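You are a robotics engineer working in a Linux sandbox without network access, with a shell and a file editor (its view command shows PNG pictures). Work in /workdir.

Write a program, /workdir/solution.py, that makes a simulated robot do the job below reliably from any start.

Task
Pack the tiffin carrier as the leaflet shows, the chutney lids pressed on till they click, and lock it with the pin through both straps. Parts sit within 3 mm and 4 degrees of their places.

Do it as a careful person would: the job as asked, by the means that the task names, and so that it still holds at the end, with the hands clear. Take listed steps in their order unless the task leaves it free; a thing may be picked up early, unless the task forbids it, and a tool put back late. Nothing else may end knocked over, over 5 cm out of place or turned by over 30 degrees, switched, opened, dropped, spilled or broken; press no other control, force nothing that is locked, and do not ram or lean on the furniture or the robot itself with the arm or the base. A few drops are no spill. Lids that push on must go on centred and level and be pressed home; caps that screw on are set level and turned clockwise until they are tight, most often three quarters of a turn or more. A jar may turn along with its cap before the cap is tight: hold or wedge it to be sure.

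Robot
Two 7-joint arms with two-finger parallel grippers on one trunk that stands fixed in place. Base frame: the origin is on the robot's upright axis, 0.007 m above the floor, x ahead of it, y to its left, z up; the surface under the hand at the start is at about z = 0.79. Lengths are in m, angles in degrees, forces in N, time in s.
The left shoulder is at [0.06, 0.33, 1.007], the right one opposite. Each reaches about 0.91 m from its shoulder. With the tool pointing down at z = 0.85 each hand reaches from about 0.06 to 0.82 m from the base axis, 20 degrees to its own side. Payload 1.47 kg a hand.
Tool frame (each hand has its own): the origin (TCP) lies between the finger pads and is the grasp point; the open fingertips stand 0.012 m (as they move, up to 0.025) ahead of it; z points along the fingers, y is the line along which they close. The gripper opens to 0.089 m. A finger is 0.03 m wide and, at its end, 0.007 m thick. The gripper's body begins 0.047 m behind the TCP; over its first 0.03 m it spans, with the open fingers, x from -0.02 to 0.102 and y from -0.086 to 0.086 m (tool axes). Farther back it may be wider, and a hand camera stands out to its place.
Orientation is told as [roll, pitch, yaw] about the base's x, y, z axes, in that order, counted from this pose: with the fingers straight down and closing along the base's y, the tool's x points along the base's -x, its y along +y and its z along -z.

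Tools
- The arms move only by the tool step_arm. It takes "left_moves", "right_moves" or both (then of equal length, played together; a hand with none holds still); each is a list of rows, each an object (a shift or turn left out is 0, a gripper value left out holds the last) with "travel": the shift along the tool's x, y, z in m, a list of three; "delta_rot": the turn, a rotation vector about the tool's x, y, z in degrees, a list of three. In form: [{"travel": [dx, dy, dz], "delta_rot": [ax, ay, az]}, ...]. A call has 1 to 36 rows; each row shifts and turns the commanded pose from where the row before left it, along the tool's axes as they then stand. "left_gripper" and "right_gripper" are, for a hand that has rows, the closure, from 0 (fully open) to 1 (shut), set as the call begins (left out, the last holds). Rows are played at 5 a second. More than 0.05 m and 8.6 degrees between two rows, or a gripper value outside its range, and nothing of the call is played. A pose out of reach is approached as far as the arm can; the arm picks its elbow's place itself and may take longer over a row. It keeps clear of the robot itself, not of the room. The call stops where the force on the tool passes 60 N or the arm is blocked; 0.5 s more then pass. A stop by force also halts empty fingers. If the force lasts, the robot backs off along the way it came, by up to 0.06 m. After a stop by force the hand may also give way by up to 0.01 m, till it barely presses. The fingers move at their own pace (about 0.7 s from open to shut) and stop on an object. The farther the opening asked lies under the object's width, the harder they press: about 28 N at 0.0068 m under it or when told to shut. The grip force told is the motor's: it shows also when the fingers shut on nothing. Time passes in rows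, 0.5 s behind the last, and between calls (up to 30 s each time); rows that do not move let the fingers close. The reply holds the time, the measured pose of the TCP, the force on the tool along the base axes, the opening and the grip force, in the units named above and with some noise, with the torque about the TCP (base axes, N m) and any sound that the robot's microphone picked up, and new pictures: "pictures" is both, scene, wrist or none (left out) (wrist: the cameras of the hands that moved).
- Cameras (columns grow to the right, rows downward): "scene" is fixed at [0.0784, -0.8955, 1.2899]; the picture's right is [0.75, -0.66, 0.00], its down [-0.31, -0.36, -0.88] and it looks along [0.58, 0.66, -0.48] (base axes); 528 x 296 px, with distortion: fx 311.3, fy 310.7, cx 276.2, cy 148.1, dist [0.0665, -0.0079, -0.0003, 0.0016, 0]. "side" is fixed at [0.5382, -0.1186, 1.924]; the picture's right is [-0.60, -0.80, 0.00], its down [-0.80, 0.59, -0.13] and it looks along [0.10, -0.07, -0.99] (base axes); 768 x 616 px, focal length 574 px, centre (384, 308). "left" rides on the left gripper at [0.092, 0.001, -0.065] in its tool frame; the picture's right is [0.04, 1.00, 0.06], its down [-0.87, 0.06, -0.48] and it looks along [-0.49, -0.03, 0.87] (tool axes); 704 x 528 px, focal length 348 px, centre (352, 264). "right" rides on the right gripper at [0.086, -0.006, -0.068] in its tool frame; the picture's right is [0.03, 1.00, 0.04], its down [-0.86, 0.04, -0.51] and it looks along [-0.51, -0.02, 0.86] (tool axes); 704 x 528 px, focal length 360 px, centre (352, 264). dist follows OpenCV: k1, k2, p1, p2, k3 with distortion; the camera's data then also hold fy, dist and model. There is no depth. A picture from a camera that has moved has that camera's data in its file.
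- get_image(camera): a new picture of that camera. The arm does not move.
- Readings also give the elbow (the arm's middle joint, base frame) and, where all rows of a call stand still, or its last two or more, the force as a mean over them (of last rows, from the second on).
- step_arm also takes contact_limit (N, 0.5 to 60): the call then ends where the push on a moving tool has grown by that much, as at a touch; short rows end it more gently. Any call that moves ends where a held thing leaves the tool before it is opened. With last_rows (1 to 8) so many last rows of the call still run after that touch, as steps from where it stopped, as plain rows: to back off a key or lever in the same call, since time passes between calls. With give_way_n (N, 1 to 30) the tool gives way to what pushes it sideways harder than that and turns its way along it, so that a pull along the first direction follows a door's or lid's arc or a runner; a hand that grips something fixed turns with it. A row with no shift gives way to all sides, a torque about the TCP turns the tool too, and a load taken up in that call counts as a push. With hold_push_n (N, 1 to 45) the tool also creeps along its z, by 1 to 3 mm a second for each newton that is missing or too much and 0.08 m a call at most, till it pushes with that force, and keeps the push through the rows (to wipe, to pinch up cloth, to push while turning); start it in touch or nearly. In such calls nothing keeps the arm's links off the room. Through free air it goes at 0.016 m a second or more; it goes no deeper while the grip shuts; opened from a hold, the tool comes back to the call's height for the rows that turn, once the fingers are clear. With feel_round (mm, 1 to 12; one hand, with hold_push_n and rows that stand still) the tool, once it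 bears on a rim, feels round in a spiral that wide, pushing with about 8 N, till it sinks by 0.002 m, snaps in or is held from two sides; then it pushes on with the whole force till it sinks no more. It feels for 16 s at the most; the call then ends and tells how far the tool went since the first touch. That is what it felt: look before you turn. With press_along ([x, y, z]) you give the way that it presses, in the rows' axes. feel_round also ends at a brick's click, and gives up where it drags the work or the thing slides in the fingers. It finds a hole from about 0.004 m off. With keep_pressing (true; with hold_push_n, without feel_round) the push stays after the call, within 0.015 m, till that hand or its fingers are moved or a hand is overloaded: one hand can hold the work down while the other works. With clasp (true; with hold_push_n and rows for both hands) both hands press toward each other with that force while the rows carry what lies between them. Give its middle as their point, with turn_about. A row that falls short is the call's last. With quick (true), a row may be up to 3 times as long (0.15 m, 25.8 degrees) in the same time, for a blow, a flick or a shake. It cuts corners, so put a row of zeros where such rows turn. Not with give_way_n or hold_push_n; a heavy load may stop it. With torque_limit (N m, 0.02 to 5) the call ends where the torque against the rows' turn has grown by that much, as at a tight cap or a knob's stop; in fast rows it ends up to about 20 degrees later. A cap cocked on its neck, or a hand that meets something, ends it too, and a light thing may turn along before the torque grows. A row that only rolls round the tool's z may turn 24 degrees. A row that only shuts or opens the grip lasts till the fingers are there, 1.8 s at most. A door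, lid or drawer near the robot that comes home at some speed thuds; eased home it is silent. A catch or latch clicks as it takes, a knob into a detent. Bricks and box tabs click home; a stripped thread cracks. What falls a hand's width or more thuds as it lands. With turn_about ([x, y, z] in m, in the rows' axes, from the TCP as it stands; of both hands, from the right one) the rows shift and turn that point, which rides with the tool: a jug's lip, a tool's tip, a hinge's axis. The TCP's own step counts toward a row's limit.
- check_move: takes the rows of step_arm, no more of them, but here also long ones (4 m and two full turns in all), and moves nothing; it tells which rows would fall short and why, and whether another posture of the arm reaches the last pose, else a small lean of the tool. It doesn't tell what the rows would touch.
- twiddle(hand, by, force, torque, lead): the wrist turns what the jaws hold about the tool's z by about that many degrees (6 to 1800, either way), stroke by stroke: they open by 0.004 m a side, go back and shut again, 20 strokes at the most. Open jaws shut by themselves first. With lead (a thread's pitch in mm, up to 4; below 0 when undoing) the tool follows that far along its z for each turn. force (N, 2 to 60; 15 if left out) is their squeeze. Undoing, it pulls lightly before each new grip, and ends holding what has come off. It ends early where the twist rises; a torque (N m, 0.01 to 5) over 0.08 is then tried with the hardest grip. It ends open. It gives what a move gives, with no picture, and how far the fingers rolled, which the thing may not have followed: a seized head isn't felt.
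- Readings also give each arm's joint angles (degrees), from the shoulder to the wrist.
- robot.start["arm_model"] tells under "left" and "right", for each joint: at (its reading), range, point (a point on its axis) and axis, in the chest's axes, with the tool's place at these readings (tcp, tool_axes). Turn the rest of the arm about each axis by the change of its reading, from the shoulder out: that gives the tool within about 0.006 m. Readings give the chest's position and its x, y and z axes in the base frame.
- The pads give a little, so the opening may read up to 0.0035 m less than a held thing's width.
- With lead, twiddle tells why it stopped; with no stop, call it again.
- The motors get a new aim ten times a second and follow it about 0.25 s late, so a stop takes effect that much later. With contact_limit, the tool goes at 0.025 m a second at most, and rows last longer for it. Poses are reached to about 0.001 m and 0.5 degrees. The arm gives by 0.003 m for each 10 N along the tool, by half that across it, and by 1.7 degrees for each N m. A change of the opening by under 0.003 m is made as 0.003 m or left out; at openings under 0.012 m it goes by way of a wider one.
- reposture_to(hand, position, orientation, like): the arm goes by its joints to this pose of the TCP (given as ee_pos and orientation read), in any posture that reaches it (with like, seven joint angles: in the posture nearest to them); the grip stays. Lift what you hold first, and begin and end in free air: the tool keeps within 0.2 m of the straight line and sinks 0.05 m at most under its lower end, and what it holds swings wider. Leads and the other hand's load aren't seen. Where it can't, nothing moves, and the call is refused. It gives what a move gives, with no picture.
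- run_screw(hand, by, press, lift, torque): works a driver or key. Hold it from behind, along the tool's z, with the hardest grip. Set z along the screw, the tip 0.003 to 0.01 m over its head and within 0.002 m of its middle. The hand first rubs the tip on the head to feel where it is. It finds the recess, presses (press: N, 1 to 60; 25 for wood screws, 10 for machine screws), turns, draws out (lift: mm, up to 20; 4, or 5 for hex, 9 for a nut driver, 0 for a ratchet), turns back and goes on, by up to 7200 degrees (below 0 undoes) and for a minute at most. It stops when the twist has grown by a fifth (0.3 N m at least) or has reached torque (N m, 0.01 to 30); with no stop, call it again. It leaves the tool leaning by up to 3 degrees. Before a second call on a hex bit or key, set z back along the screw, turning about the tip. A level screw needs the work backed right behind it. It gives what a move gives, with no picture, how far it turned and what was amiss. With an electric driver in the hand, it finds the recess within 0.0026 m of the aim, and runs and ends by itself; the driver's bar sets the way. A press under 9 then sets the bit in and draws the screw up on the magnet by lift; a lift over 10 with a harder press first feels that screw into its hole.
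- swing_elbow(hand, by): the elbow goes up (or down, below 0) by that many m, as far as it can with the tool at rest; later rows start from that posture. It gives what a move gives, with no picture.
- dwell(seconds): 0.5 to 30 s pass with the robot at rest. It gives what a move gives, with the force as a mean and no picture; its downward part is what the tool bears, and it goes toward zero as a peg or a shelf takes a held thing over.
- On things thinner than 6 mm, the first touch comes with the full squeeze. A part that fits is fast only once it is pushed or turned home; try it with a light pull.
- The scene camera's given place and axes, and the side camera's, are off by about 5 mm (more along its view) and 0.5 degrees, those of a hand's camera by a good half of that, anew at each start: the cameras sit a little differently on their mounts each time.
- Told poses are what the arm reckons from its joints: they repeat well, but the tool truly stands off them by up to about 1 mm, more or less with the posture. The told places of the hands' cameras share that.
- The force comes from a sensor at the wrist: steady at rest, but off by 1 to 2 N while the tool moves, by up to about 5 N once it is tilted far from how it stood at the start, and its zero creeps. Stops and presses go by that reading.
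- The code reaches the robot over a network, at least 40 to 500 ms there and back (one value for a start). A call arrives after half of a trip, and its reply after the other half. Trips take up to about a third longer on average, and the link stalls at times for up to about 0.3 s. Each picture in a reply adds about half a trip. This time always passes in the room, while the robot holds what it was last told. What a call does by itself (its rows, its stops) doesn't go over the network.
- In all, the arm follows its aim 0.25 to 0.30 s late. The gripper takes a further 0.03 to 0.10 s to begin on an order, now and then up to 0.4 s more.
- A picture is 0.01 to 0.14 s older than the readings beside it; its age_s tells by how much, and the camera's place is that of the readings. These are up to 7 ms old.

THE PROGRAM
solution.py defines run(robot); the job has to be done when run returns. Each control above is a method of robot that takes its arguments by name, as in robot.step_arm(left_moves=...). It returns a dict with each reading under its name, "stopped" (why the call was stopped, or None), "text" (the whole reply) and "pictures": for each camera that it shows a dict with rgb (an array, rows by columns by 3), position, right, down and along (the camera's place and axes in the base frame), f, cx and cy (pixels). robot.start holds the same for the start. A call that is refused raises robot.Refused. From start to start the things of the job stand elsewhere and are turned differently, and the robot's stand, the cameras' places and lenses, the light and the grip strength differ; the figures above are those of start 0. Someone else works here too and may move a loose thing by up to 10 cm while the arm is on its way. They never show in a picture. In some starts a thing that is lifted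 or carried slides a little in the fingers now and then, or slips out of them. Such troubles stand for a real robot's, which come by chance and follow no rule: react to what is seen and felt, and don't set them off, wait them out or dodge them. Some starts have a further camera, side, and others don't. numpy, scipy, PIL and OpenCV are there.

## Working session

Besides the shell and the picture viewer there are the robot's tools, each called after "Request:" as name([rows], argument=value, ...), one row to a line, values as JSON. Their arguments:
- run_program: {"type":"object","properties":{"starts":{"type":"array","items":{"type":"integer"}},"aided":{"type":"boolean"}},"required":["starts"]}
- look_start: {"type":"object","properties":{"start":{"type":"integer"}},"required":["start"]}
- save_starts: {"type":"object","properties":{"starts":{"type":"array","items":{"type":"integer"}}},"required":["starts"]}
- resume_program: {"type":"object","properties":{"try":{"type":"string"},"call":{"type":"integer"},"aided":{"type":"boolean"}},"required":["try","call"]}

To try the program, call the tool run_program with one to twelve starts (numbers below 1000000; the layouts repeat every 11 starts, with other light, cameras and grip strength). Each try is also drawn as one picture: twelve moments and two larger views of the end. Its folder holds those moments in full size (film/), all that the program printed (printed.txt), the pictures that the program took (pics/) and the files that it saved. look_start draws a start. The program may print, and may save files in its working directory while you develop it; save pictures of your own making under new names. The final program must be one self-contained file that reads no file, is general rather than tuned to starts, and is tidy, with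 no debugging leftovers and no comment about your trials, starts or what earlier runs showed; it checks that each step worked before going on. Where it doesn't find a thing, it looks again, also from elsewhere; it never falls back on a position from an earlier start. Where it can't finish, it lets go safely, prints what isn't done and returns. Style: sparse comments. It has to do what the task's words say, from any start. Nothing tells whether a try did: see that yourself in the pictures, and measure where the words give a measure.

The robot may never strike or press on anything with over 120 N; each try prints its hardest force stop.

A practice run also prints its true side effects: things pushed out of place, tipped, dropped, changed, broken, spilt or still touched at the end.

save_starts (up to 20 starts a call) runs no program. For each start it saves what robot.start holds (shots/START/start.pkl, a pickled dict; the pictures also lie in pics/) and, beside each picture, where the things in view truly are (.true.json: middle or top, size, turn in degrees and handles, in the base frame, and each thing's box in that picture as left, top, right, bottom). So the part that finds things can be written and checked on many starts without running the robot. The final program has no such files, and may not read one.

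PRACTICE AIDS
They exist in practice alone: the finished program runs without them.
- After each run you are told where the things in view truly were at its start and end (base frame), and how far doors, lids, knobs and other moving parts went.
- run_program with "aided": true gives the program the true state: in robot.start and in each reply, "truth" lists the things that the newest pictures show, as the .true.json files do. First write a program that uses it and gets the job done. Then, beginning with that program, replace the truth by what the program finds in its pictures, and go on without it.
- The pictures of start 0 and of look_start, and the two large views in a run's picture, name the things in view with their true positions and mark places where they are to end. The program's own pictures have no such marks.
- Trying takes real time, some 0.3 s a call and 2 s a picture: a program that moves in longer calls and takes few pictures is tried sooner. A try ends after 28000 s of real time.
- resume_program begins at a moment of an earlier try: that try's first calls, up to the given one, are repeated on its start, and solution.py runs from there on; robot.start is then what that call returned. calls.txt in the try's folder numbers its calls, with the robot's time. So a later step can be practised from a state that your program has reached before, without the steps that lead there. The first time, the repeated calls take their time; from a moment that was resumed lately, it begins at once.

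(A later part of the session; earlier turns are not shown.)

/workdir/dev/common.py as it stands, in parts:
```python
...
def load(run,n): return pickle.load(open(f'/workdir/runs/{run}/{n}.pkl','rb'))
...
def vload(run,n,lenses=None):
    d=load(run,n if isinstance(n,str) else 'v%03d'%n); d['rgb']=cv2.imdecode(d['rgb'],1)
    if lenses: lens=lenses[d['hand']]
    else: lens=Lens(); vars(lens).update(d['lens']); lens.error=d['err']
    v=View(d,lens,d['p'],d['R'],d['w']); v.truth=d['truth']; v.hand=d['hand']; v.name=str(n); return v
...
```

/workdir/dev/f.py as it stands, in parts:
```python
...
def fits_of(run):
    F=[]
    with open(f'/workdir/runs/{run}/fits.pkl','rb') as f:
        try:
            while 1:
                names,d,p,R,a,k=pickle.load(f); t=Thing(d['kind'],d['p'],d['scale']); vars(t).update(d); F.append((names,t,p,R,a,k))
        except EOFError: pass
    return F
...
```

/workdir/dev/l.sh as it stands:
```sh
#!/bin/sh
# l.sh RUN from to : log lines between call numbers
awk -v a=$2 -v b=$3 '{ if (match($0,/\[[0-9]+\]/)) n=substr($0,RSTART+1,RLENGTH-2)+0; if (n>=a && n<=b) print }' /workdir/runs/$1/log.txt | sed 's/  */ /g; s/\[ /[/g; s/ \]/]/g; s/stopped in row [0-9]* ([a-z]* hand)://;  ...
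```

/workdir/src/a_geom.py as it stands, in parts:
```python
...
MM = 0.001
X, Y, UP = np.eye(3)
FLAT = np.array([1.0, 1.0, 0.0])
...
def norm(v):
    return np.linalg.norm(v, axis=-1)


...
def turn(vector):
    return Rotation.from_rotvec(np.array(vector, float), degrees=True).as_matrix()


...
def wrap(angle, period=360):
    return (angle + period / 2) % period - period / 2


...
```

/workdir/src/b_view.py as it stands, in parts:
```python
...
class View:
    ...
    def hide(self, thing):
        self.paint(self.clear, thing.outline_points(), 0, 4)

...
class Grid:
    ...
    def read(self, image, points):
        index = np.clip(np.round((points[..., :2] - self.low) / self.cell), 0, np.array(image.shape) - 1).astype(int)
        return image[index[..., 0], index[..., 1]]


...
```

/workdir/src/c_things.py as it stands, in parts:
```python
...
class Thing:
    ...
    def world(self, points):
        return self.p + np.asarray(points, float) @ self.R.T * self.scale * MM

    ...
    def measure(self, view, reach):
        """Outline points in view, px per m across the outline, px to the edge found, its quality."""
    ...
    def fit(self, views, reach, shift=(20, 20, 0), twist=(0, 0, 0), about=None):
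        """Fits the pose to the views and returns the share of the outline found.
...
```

```bash
cd /workdir; grep -A1 STATE runs/012_start6/log.txt | grep -v "^--" | paste - - | cut -c1-60 | tr '\n' ';'; echo; a=$(grep -B1 "===== the lid of the red" runs/012_start6/log.txt | head -1 | cut -d' ' -f2); dev/l.sh 012_start6 $a 430 150 | grep -v "\] look\|^< fetch\|^< pick\|^> fetch\|^> inspect\|^> pack\|STATE" | sed 's/ M \[[^]]*\]//; s/ q7 [-0-9]*//; s/ t[0-9]* / /' | awk '!/err/ || /TOUCH|snap|w [0-9.]*\/[12][0-9]/' | head -150
```

```text
STATE 65 0	===== the frame;STATE 65 1	===== the lower tin;STATE 86 2	===== idli 1;STATE 106 3	===== idli 2;STATE 134 3	===== idli 2;STATE 154 4	===== idli 3;STATE 172 5	===== the upper tin;STATE 194 6	===== the red pot;STATE 240 7	===== the green pot;STATE 259 8	===== the lid of the red pot;STATE 316 9	===== the lid of the green pot;STATE 344 10	===== the lid;STATE 388 11	===== the pin;
 fit tin solid 0.88 moved [0.4 0.1 0.] [0. 0. 0.] TRUTH d [-1.8 0.2 -0.8] tilt 0.0/0 v062
 fit frame solid 0.97 moved [-0.3 0.1 0.] [0. 0. 0.] TRUTH d [-1.7 -0.1 0.2] tilt 0.0/0 v062
 fit pot green 1.00 moved [0.7 0.7 0.] [0. 0. 0.] TRUTH d [-1.8 0.4 -0.1] tilt 0.0/0 v062
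< inspect (1.0936 0.0000)
===== the lid of the red pot
> cap_pot [259] red
> pick [259] cap (right tilt0 ([0.5035 -0.3767 0.6981] )) 0.0120
 fit cap solid 1.00 moved [-0.5 0.2 0.] [0. 0. 0.] TRUTH d [-1.4 0. 0.4] tilt 0.0/0 v063
 [264] r n0 [0.4981 -0.3806 0.7227] F [0.3 0.1 0.1] w 49.7/27.8 
 [265] r n1 [0.4984 -0.3812 0.7343] err [0.3 -0.4 -0.5] 0.1 F [0.2 0.1 0.] w 49.7/28.0 
 [266] r n25 [0.5394 0.007 0.968] err [0.4 -0.1 0.3] 0.1 F [0.6 0.4 -0.] w 49.7/28.0 
 load cap [0.96, 0.72, 0.49] moved(tool) [0.4 -0.2 -1.4] [-0. -0.3 0.] TRUTH d [-0.5 0.1 1.1] tilt 0.3/0 v064
 fit tin solid 0.89 moved [-0.4 0.3 0.] [0. 0. 0.] TRUTH d [-1.2 -0. -0.8] tilt 0.0/0 v064
 fit frame solid 0.69 moved [-0.8 0.2 0.] [0. 0. 0.6] TRUTH d [-2. -0.1 0.2] tilt 0.0/0 v064
 [268] r n10 [0.6138 0.0003 0.861] err [-0.3 -0.6 -0.4] 0.4 F [0.5 0.3 -0.4] w 49.7/28.0 
 load cap [0.98, 0.76, 0.61] moved(tool) [0.1 -0.4 -0.] [-0. -0.1 -0.] TRUTH d [-0.9 0.3 0.9] tilt 0.4/1 v065
 [270] r n1 [0.6137 0.0004 0.8624] err [-0.4 -0.3 0.6] 0.2 F [0.3 0.2 -0.2] w 49.7/27.4 
 fit pot red 1.00 moved [-0.6 0.4 0.] [0. 0. 0.] TRUTH d [-1.2 0.7 -0.1] tilt 0.0/0 v065
 [271] r n2 [0.6135 0.0011 0.7979] err [-0. 0.1 0.1] 0.2 F [0.5 0.1 0.1] w 49.7/27.7 2.5 
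 [272] r n1 [0.6135 0.0012 0.7982] err [-0. 0.2 0.4] 0.2 F [0.4 0. 0.1] w 49.7/27.8 
 [273] r n10 [0.6136 0.0012 0.7889] err [0.1 0.2 9.1] 0.2 F [0.4 0.3 0.1] w 49.7/28.0 2.5 TOUCH 
< lower 0.0021
 [274] r n1 [0.6144 0.0015 0.7884] err [0.8 0.3 2.5] 0.1 F [0.2 0.1 3.7] w 49.7/27.7 
 [275] r n1 [0.6147 0.0017 0.7883] err [1.9 0.8 5.4] 0.4 F [0.5 0.5 6.8] w 49.7/27.5 
 [276] r n1 [0.6149 0.0018 0.7882] err [3.2 1.4 8.3] 0.7 F [-0.5 -0.1 10.8] w 49.7/27.7 
 [277] r n1 [0.6147 0.0018 0.7881] err [4.3 2. 11.2] 1.1 F [0.4 -0.4 14.3] w 49.7/28.0 
 [278] r n1 [0.6146 0.0018 0.7881] err [5.3 2.6 14.2] 1.2 F [0.7 0.7 16.2] w 49.7/28.0 
 [279] r n1 [0.6145 0.0021 0.788] err [6.2 3.5 17.1] 1.5 F [0.5 -0.2 19.4] w 49.7/27.6 
 [280] r n1 [0.6143 0.002 0.7857] err [6.9 4.3 17.8] 1.7 F [0.6 0.7 19.5] w 49.2/28.1 
 [281] r n1 [0.6137 0.0017 0.7821] err [7. 4.8 17.2] 1.7 F [1.9 1.5 18.9] w 49.2/26.9 
 [282] r n1 [0.6132 0.0012 0.7811] err [6.6 4.8 19.2] 1.8 F [0.5 1.5 21.3] w 49.2/26.8 
 [283] r n1 [0.6133 0.0013 0.7792] err [6.3 4.9 20.3] 1.9 F [-1.4 0.2 23.6] w 48.8/26.4 snap
 [284] r n1 [0.6131 0.0008 0.7792] err [5.8 4.5 14.3] 1.7 F [1.5 1.9 16.4] w 48.8/26.0 
 [285] r n1 [0.612 -0.0008 0.7793] err [4.2 2.5 8.4] 1.2 F [1.5 0.9 9.7] w 48.8/25.6 
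 [286] r n1 [0.6109 -0.0008 0.78] err [1.5 0.5 3.1] 0.4 F [0.6 -0.3 3.8] w 48.8/26.3 
 [287] r n1 [0.6126 0.0005 0.7802] err [0.5 -0.2 0.4] 0.0 F [0.2 0.2 0.4] w 48.8/26.3 
< press True
 [288] r n0 [0.6126 0.0005 0.7802] F [0.2 0.1 0.1] w 54.7/0.0 
 fit tin solid 0.89 moved [-0.3 0.3 0.] [0. 0. 0.] TRUTH d [-1.5 0.3 -0.8] tilt 0.0/0 v066
 fit frame solid 0.55 moved [0.1 -0.5 0.] [0. 0. 1.4] TRUTH d [-4.2 -2.2 0.2] tilt 0.0/0 v066
 fit cap any 0.96 moved [1.4 0.4 0.] [0. 0. 0.] TRUTH d [-2.1 -0.6 0.2] tilt 0.0/0 v066
< inspect (2.1066 0.0000)
> pick [291] cap (left tilt0 ([0.6189 0.0004 0.7629] )) 0.0060
 fit cap any 0.88 moved [2.2 0.4 0.] [0. 0. 0.] TRUTH d [1.1 0.7 0.2] tilt 0.0/0 v067
 [297] l n0 [0.6168 0.0019 0.7878] F [0.2 0.6 -0.2] w 48.8/28.0 
 [298] l n1 [0.6163 0.0022 0.793] err [-0.1 0.3 -0.6] 0.1 F [0.1 0.5 -0.6] w 48.8/27.8 
 [299] l n1 [0.6116 -0.0005 0.7987] err [-0.2 0.3 -0.1] 0.1 F [-0.1 0.6 -0.7] w 48.8/27.7 
 [300] l n9 [0.612 -0.0012 0.7877] err [0.2 -0.4 6.9] 0.1 F [0.2 0.6 0.2] w 48.8/28.1 2.5 TOUCH 
< lower -0.0001
 [301] l n0 [0.6119 -0.0011 0.7877] F [0.3 0.7 0.] w 54.1/0.1 
 fit tin solid 0.90 moved [0.1 -0.5 0.] [0. 0. 0.] TRUTH d [1.1 0.8 -0.8] tilt 0.0/0 v068
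 fit frame solid 0.54 moved [-0.4 0.4 0.] [0. 0. 0.5] TRUTH d [-2. -1.3 0.2] tilt 0.0/0 v068
 fit cap any 1.00 moved [-2.9 -0.4 0.] [0. 0. 0.] TRUTH d [0.7 0.5 0.2] tilt 0.0/0 v068
< inspect (2.8400 0.0000)
> pick [304] cap (left tilt0 ([0.6167 -0.0005 0.7629] )) 0.0060
 fit cap any 0.85 moved [0.7 1.1 0.] [0. 0. 0.] TRUTH d [1. 1. 0.2] tilt 0.0/0 v069
 [309] l n0 [0.6114 0.0003 0.7876] F [0.6 0.6 -0.4] w 48.8/27.6 
 [310] l n1 [0.6109 0.0007 0.7929] err [-0.2 0.7 -0.7] 0.1 F [0.7 0.6 -0.8] w 48.8/27.6 
 [311] l n1 [0.614 0. 0.7982] err [0.1 -0.1 -0.4] 0.1 F [-0.1 0.8 -1.] w 48.8/27.5 
 [312] l n9 [0.6141 -0. 0.7878] err [0.2 -0.1 7.2] 0.0 F [0. 0.2 0.] w 48.8/27.3 2.5 TOUCH 
< lower 0.0002
 [313] l n0 [0.6142 -0. 0.7877] F [0.1 0.4 -0.2] w 54.1/0.0 
 fit tin solid 0.89 moved [0.6 0.8 0.] [0. 0. 0.] TRUTH d [1.2 1. -0.8] tilt 0.0/0 v070
 fit frame solid 0.56 moved [-0.4 0.4 0.] [0. 0. 0.2] TRUTH d [-2.2 -0.7 0.2] tilt 0.0/0 v070
 fit cap any 1.00 moved [-0.2 0.4 0.] [0. 0. 0.] TRUTH d [1.4 1. 0.2] tilt 0.0/0 v070
< inspect (0.1510 0.0000)
===== the lid of the green pot
> cap_pot [316] green
> pick [316] cap (right tilt0 ([0.5 -0.4819 0.6981] )) 0.0120
 fit cap solid 1.00 moved [-0.6 0.5 0.] [0. 0. 0.] TRUTH d [-1. 1.1 0.4] tilt 0.0/0 v071
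 [322] r n0 [0.5054 -0.482 0.7232] F [0.3 0.2 -0.1] w 49.7/28.1 
 [323] r n1 [0.5043 -0.4816 0.7346] err [-0.9 0.4 -0.3] 0.1 F [0.2 0.2 -0.2] w 49.7/27.9 
 [324] r n28 [0.5395 0.0031 0.9668] err [-0.1 0.4 -0.8] 0.2 F [0.4 0.5 -0.1] w 48.8/26.1 
 load cap [0.98, 0.8, 0.22] moved(tool) [0.6 -0.3 -0.8] [-0. -0.6 0.] TRUTH d [-0.2 0.1 0.8] tilt 0.5/0 v072
 fit tin solid 0.88 moved [-0.1 -0.4 0.] [0. 0. 0.] TRUTH d [-0.9 0.1 -0.8] tilt 0.0/0 v072
 fit frame solid 0.67 moved [-0.7 1.3 0.] [0. 0. 0.7] TRUTH d [-5. -0.3 0.2] tilt 0.0/0 v072
 [326] r n9 [0.5716 -0.0012 0.8615] err [-0. -0.4 -0.6] 0.3 F [0.6 0.2 -0.5] w 48.8/26.1 
 load cap [0.94, 0.77, 0.47] moved(tool) [-0.1 -0.4 0.2] [-0. -0.2 0.] TRUTH d [-1.1 0.4 0.5] tilt 0.2/1 v073
 [328] r n1 [0.5718 -0.001 0.8628] err [-0.1 0.2 0.2] 0.3 F [0.4 0.2 -0.1] w 48.8/25.9 
 fit pot green 1.00 moved [-0.5 0.2 0.] [0. 0. 0.] TRUTH d [-1.4 0.5 -0.1] tilt 0.0/0 v073
 [329] r n2 [0.5718 -0.0012 0.7985] err [0.4 -0.1 -0.1] 0.3 F [0.4 0.1 0.1] w 48.8/26.5 2.5 
 [330] r n1 [0.5719 -0.0011 0.7989] err [0.5 -0. 0.3] 0.3 F [0.4 0. 0.] w 48.8/26.8 
 [331] r n10 [0.5721 -0.0009 0.7898] err [0.7 0.2 9.2] 0.1 F [0.4 0.1 0.6] w 48.8/26.0 2.5 TOUCH 
< lower 0.0022
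 [332] r n1 [0.5727 -0.0004 0.7898] err [0.6 0.5 3.] 0.0 F [-0.1 -0.1 4.5] w 48.8/26.1 
 [333] r n1 [0.5728 -0.0003 0.7897] err [1.3 1.1 5.9] 0.2 F [0. -0.2 8.] w 48.8/26.3 
 [334] r n1 [0.5729 -0.0003 0.7896] err [2.1 1.7 8.8] 0.4 F [-0.5 -0.4 12.1] w 48.8/26.1 
 [335] r n1 [0.5729 -0.0003 0.7893] err [2.9 2.3 11.5] 0.5 F [-0.5 -0.3 14.5] w 48.8/26.2 
 [336] r n1 [0.5731 -0.0003 0.7888] err [3.9 2.9 14.] 0.8 F [-0.5 -0.5 17.7] w 48.8/26.4 
 [337] r n1 [0.573 -0.0005 0.7882] err [4.8 3.3 16.4] 1.0 F [0.1 -0.1 20.6] w 48.8/26.2 snap
 [338] r n1 [0.5716 -0.0014 0.7883] err [4.3 2.8 10.5] 0.8 F [1.9 1.2 13.1] w 48.8/26.2 
 [339] r n1 [0.569 -0.0032 0.7883] err [1.2 0.5 4.5] 0.4 F [1.3 0.5 6.1] w 48.8/25.4 
 [340] r n1 [0.5709 -0.0019 0.7883] err [-0. -0.5 -0.2] 0.0 F [0.3 0.2 0.9] w 48.8/26.1 
< press True
 [341] r n0 [0.5709 -0.0019 0.7882] F [0.5 0.3 0.2] w 54.1/0.1 
 fit tin solid 0.88 moved [-0.1 0.9 0.] [0. 0. 0.] TRUTH d [-1.5 0.5 -0.8] tilt 0.0/0 v074
 fit frame solid 0.75 moved [0.7 -0.2 0.] [0. 0. -0.5] TRUTH d [-4.9 -0.1 0.2] tilt 0.0/0 v074
 fit cap any 0.96 moved [-0.5 -1.7 0.] [0. 0. 0.] TRUTH d [-1.5 0.1 0.2] tilt 0.0/0 v074
< inspect (0.7054 0.0000)
===== the lid
> pick [344] lid (left tilt21 ([0.7577 0.026 0.6981] )) 0.0120
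 fit lid solid 1.00 moved [-1.4 -0.6 0.] [0. 0. 0.2] TRUTH d [0.8 0.4 0.] tilt 0.0/0 v075
 [350] l n0 [0.7537 0.0264 0.75] F [0.8 0.3 -0.7] w 13.1/28.5 
 [351] l n1 [0.7539 0.0265 0.7615] err [-0.1 0.2 -0.] 0.1 F [0.7 0. -2.3] w 13.1/27.8 
 [352] l n20 [0.4887 -0.1002 0.8681] err [0.4 -0.1 -0.] 0.2 F [0.9 0.4 -2.7] w 13.1/28.0 
 load lid [0.99, 0.99, 0.99] moved(tool) [0.9 -0.9 3.5] [-0.3 4.7 0.1] TRUTH d [1. 1.1 0.2] tilt 4.6/4 v076
 fit tin solid 0.87 moved [0.4 0.8 0.] [0. 0. 0.] TRUTH d [1.5 0.8 -0.8] tilt 0.0/0 v076
 fit frame solid 0.67 moved [-0.8 -1.1 0.] [0. 0. 0.4] TRUTH d [-2.8 -0.8 0.2] tilt 0.0/0 v076
 [354] l n12 [0.5928 -0.0016 0.8753] err [-0.1 -0.3 -0.2] 0.2 F [0.9 0.3 -2.9] w 13.1/27.8 
 load lid [0.97, 0.97, 0.97] moved(tool) [0.1 -0.3 0.] [-0.3 -0.4 0.] TRUTH d [0.6 1. -0.] tilt 0.5/0 v077
 [356] l n1 [0.5928 -0.0018 0.8761] err [0.2 0.2 0.4] 0.2 F [0.9 0.4 -2.4] w 13.1/27.7 
> seat [356] left 
 [357] l n0 [0.5927 -0.0018 0.876] F [1. 0.3 -2.4] w 13.1/27.7 
 [358] l n1 [0.5926 -0.002 0.8456] err [-0. 0. -0.2] 0.2 F [0.7 0.4 -2.5] w 13.1/27.8 4 
 [359] l n1 [0.5926 -0.002 0.8457] err [-0. 0. -0.1] 0.1 F [0.6 0.4 -2.6] w 13.1/28.2 
 [360] l n8 [0.5929 -0.0019 0.8382] err [0.3 0.1 7.4] 0.2 F [0.7 0.6 -2.1] w 13.1/28.0 4 TOUCH 
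< lower 0.0004
 [361] l n0 [0.5931 -0.002 0.8385] F [0.9 0.5 -1.] w 29.2/0.1 
 fit lid solid 0.90 moved [0.2 -0.2 0.] [0. 0. 0.2] TRUTH d [1.7 1.1 -0.7] tilt 0.0/0 v078
 fit frame solid 0.59 moved [-0.7 0.5 0.] [0. 0. -0.5] TRUTH d [-2.3 -1.1 0.2] tilt 0.0/0 v078
 fit lid solid 0.70 moved [-0.6 0.1 0.6] [0.2 -1.8 0.] TRUTH d [0.3 1.1 -0.2] tilt 1.9/0 v079
< inspect (0.0000 1.8504)
> pick [366] lid (left tilt0 ([0.5967 -0.0009 0.7823] )) 0.0060
 fit lid solid 0.55 moved [-0.5 0.4 0.] [0. 0. -0.6] TRUTH d [0.7 1. -0.7] tilt 0.0/0 v080
 [371] l n0 [0.5965 -0.0006 0.8346] F [0.7 0.3 -0.3] w 13.1/28.2 
 [372] l n1 [0.5961 -0.0009 0.8403] err [0. -0.1 -0.3] 0.2 F [0.6 0.5 -2.4] w 13.1/27.9 
> seat [372] left 
 [373] l n0 [0.5961 -0.0009 0.8411] F [0.4 0.3 -2.1] w 13.1/28.3 
 [374] l n1 [0.5976 -0.0012 0.8425] err [0.1 -0.4 -0.1] 0.2 F [0.6 0.3 -2.3] w 13.1/28.3 
 [375] l n8 [0.5978 -0.001 0.8378] err [0.3 -0.2 10.2] 0.2 F [0.4 0.5 -1.9] w 13.1/27.8 4 TOUCH 
< lower 0.0032
 [376] l n1 [0.5978 -0.0006 0.8345] err [0. 0.4 1.7] 0.1 F [0.4 0.5 0.4] w 13.1/27.5 
 [377] l n1 [0.598 -0.0016 0.8426] err [0.2 -0.6 0.8] 0.2 F [0.6 0.4 -3.8] w 13.1/28.2 
 load lid [0.91, 0.91, 0.91] moved(tool) [-0.1 -1.4 0.2] [-0.4 -0.2 0.] TRUTH d [-0. 1. -0.9] tilt 0.4/0 v081
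 [379] l n1 [0.5983 -0.0022 0.8431] err [-0.2 -0.3 0.6] 0.4 F [0.4 0.7 -3.7] w 13.1/27.7 
 [380] l n0 [0.5982 -0.0022 0.843] F [0.4 0.7 -3.7] w 13.1/28.0 
 [381] l n1 [0.5982 -0.0021 0.8429] err [-0.3 -0.2 0.3] 0.2 F [0.4 0.4 -4.] w 13.1/27.6 
 [382] l n8 [0.5983 -0.0021 0.8344] err [-0.2 -0.2 6.8] 0.2 F [0.5 0.3 -2.2] w 13.1/27.9 4 TOUCH 
< lower -0.0002
 [383] l n0 [0.5982 -0.0013 0.833] F [0.5 0.4 -0.5] w 29.2/0.0 
 fit lid solid 0.91 moved [-0.4 0.2 0.] [0. 0. 0.1] TRUTH d [1.8 0.8 -0.7] tilt 0.0/0 v082
 fit frame solid 0.65 moved [-1.1 0.2 0.] [0. 0. -0.3] TRUTH d [-1.2 -0.2 0.2] tilt 0.0/0 v082
 fit lid solid 0.79 moved [-0.3 -0.1 0.4] [0.1 -1. 0.] TRUTH d [1.1 0.7 -0.4] tilt 1.0/0 v083
< inspect (0.0000 1.0436)
===== the pin
> lock [388]
> pick [388] pin (right tilt0 ([0.7137 -0.4094 0.7041] )) 0.0120
 fit pin solid 0.75 moved [0.5 0.9 0.] [0. -0. 0.1] TRUTH d [-1.1 -0. -0.2] tilt 1.0/1 v084
 [394] r n0 [0.7101 -0.4144 0.7251] F [0.4 0.1 -0.2] w 13.1/28.1 
 [395] r n1 [0.709 -0.4142 0.7363] err [-1.3 -0.3 -0.7] 0.2 F [0.4 0.1 -0.6] w 13.1/28.0 
```

```bash
cd /workdir && dev/l.sh 012_start6 396 424 150 | grep -v "\] look\|^< fetch\|^< pick\|^> fetch\|^> inspect\|^> pack\|STATE" | sed 's/ M \[[^]]*\]//; s/ q7 [-0-9]*//; s/ t[0-9]* / /' | grep -v "\] l n"; python dev/f.py 012_start6 66:frame 72:frame 79:lid 86:frame:pin 87:frame:pin 88:frame:pin
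```

```text
 [396] r n13 [0.6011 -0.2394 0.8167] err [-0.2 -0.6 -0.] 0.3 F [0.2 0.4 -0.6] w 13.1/27.6 
 load pin [0.95, 0.61, 0.75] moved(tool) [-0.3 -0.8 -1.2] [0.1 -0.2 0.1] TRUTH d [-0.9 -0.8 0.4] tilt 0.4/1 v085
> watch_pin [397] right
 fit lid solid 0.59 moved [-0.7 0.7 0.] [0. 0. -0.3] TRUTH d [0.7 1. -0.7] tilt 0.0/0 v087
 fit frame solid 0.53 moved [0.8 0. 0.] [0. 0. -1.7] TRUTH d [-1.7 0.1 0.2] tilt 0.0/0 v087
 fit frame solid 0.81 moved [2.9 0.8 -1.7] [0. 0. -1.5] TRUTH d [1.2 0.8 -1.5] tilt 0.0/0 v087
 fit pin any 0.74 moved [-0.4 0. -1.5] [0.1 -0. -1.] TRUTH d [-0.1 -1.7 -0.9] tilt 0.3/1 v087
 [402] r n1 [0.5901 -0.2381 0.8151] err [-0.9 -0.5 -0.1] 0.3 F [0.4 0.1 -0.6] w 13.1/28.3 
 [403] r n32 [0.5938 -0.1176 0.8148] err [0.6 -7.6 -0.4] 0.3 F [0.6 -0.1 -1.3] w 13.1/27.4 2.5 TOUCH 
 [404] r n1 [0.5936 -0.1256 0.8159] err [-0.1 -0. 1.1] 0.5 F [0.3 0.2 -0.7] w 13.1/28.0 
> watch_pin [404] right
 fit lid solid 0.78 moved [-0.4 0.3 0.] [0. 0. 0.5] TRUTH d [0.3 0.8 -0.7] tilt 0.0/0 v089
 fit frame solid 1.00 moved [1.5 0.4 0.] [0. 0. 3.] TRUTH d [2.4 1.1 -1.5] tilt 0.0/0 v089
 fit frame solid 0.74 moved [1.4 -0.1 0.9] [0. 0. 0.8] TRUTH d [3.7 0.9 -0.6] tilt 0.0/0 v089
 fit pin any 0.67 moved [0.7 0.1 -0.8] [0.3 -0. 0.1] TRUTH d [0.6 -0.6 -0.2] tilt 0.6/0 v089
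 [409] r n1 [0.6045 -0.1264 0.816] err [0.1 -1. -0.4] 0.3 F [-0.1 0.1 -0.9] w 13.1/27.9 
 [410] r n4 [0.6036 -0.1097 0.8161] err [-0. 0.2 -0.3] 0.3 F [0.3 0. -0.4] w 13.1/28.1 2.5 
> watch_pin [410] right
 fit lid solid 0.81 moved [-0.4 -0. 0.] [0. 0. 1.] TRUTH d [0.9 0.3 -0.7] tilt 0.0/0 v091
 fit frame solid 0.96 moved [-1.1 -0.1 0.] [0. 0. 2.1] TRUTH d [3.3 0.3 -0.6] tilt 0.0/0 v091
 fit frame solid 0.81 moved [0.9 -0.2 -0.1] [0. 0. 0.5] TRUTH d [4.2 0.1 -0.7] tilt 0.0/0 v091
 fit pin any 0.67 moved [0.8 -0.7 2.4] [-2.2 -0.1 0.4] TRUTH d [0.4 -1.7 -0.4] tilt 2.0/1 v091
 [415] r n1 [0.6112 -0.1099 0.8142] err [-0.1 0.2 0.1] 0.2 F [0.1 0.2 -0.7] w 13.1/28.1 
 [416] r n7 [0.6088 -0.0856 0.8143] err [-0.2 -0.1 0.2] 0.3 F [-0.1 0. -1.6] w 13.1/27.7 2.5 
> watch_pin [416] right
 fit lid solid 0.86 moved [-1.2 -0.8 0.] [0. 0. -0.] TRUTH d [0.7 -1. -0.7] tilt 0.0/0 v093
 fit frame solid 0.42 moved [0.5 0.6 0.] [0. 0. -1.5] TRUTH d [4.5 0.4 -0.7] tilt 0.0/0 v093
 fit frame solid 0.74 moved [0. -1.2 -4.1] [0. 0. -0.4] TRUTH d [4.5 -0.8 -4.8] tilt 0.0/0 v093
 fit pin any 0.77 moved [-0.6 -0.3 0.6] [-0.6 -0.1 0.4] TRUTH d [1.1 -1.4 -0.4] tilt 0.9/1 v093
 [421] r n1 [0.6093 -0.0868 0.8127] err [-0.3 1.1 4.] 0.2 F [-0.7 1.1 4.] w 13.1/27.5 
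 [423] r n0 [0.6093 -0.0872 0.8127] F [0.2 0.1 -0.2] w 26.0/0.1 
 [424] r n4 [0.6092 -0.0889 0.8538] err [-0.1 -1.7 -3.9] 0.2 F [0.3 0. -0.3] w 26.0/0.1 
> free_hands [424]
```

View /workdir/v/a.png

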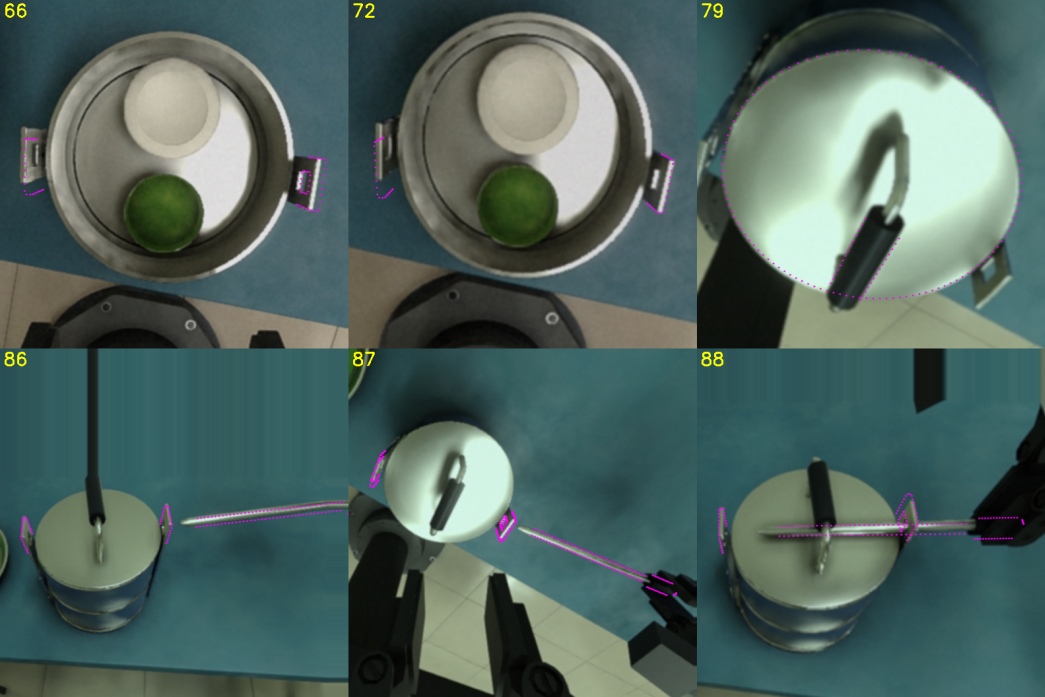

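```bash
cd /workdir && cat > dev/t_strap.py <<'E'
__name__='x'
exec(open('/workdir/dev/f.py').read())
def cases(runs):
    for run in runs:
        F=fits_of(run); load=None
        for i,(names,t,p,R,a,k) in enumerate(F):
            if len(a)==4: load=(names[0],t)
            if t.kind=='frame' and t.filled and len(names)==1 and F[i-1][1].kind in('tin','lid'):
                v=vload(run,names[0])
                if load and load[0]==names[0]: v.hide(load[1])
                top=F[i-1][1]; tf=[u for u in v.truth if u['name']=='tiffin frame']; tt=[u for u in v.truth if u['name']=='tiffin '+top.kind]
                if not tf or not tt: continue
                tt=min(tt,key=lambda u:norm(np.array(u['centre'])-top.world(UP*22)))
                prior=copy.copy(t); prior.p,prior.R=p,R
                yield run,v,t,prior,top,(np.array(tf[0]['centre'])-tt['centre'])*FLAT,tf[0]['yaw']
def find_straps(frame,top,views):
    best=[]
    for yaw in (0,-3,3,-6,6,-9,9):
      for side in (0,-2,2):
        twin=copy.copy(frame); twin.R=turn(UP*yaw)@frame.R; twin.p=top.p*FLAT+UP*frame.p[2]+twin.R[:,1]*side*MM
        best.append((twin.fit(views,2,(2,3,0),(0,0,4))-abs(yaw)/200-abs(side)/100,twin))
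    return max(best,key=lambda b:b[0])
rows=[]
for run,v,t,prior,top,d,yaw in cases(sys.argv[1:]):
    t0=time.time(); sh,n=find_straps(prior,top,[v])
    e=lambda u:np.r_[((u.p-top.p-d)@t.R*1e3)[:2],wrap(u.yaw-yaw)]
    rows.append(np.r_[e(t),e(n),sh,(d@t.R*1e3)[:2],len(n.measure(v,.001)[0])])
    if abs(rows[-1][:6]).max()>1.6: print(run[4:],v.name,rows[-1].round(1),yaw)
rows=np.array(rows); print(len(rows),np.sqrt((rows**2).mean(0)).round(2),rows[:,6].min(),time.time()-t0)
E
python dev/t_strap.py 012_start6 012_start4 012_start0
```

```text
start6 v039 [  2.4  -0.7  -0.4  -0.5  -0.   -0.9   0.8   0.   -1.  120. ] -90.0
start6 v066 [ 2.4 -2.7  1.8  0.5 -0.2 -0.2  1.  -1.  -1.  68. ] -90.0
start6 v068 [ 2.  -3.1  2.3  1.5 -0.2 -0.4  0.8 -1.  -1.  68. ] -90.0
start6 v070 [ 1.6 -3.5  2.5  1.5 -0.4 -0.4  0.8 -1.  -1.  68. ] -90.0
start6 v072 [ 0.2 -4.1  3.2  0.3 -0.4 -0.3  0.9 -1.1 -0.9 48. ] -90.0
start6 v074 [ 0.5 -3.4  2.7  0.6 -0.2 -0.2  1.  -1.  -1.  68. ] -90.0
start6 v076 [ 1.5 -4.3  3.1  2.   3.1  3.2  0.8 -1.1 -0.9 64. ] -90.0
start6 v078 [ 2.  -4.1  2.6  1.8 -0.8 -0.3  0.8 -2.1 -1.9 68. ] -90.0
start6 v082 [ 0.9 -3.1  2.3  0.8  0.1 -0.6  0.8 -1.2 -4.  68. ] -90.0
start6 v087 [ 0.9 -2.3  0.6  2.1  3.1 -4.3  0.6 -1.  -4.  64. ] -90.0
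start6 v089 [-0.2  2.1  2.   1.6  4.7 -4.4  0.8 -1.1 -4.  64. ] -90.0
start6 v091 [ 0.2  2.4  1.9  0.6  2.2 -2.2  0.8 -1.3 -3.9 64. ] -87.0
start6 v093 [-1.1  3.8 -2.1 -1.2  1.7 -1.7  0.8 -0.3 -4.  64. ] -84.0
start4 v041 [ -1.9  -0.7  -0.5   1.5   3.3   2.1   0.8   0.    0.  116. ] -90.0
56 [ 0.89  1.59  1.15  0.79  1.1   1.1   0.88  0.84  1.68 96.55] 0.579375 0.12320661544799805
```

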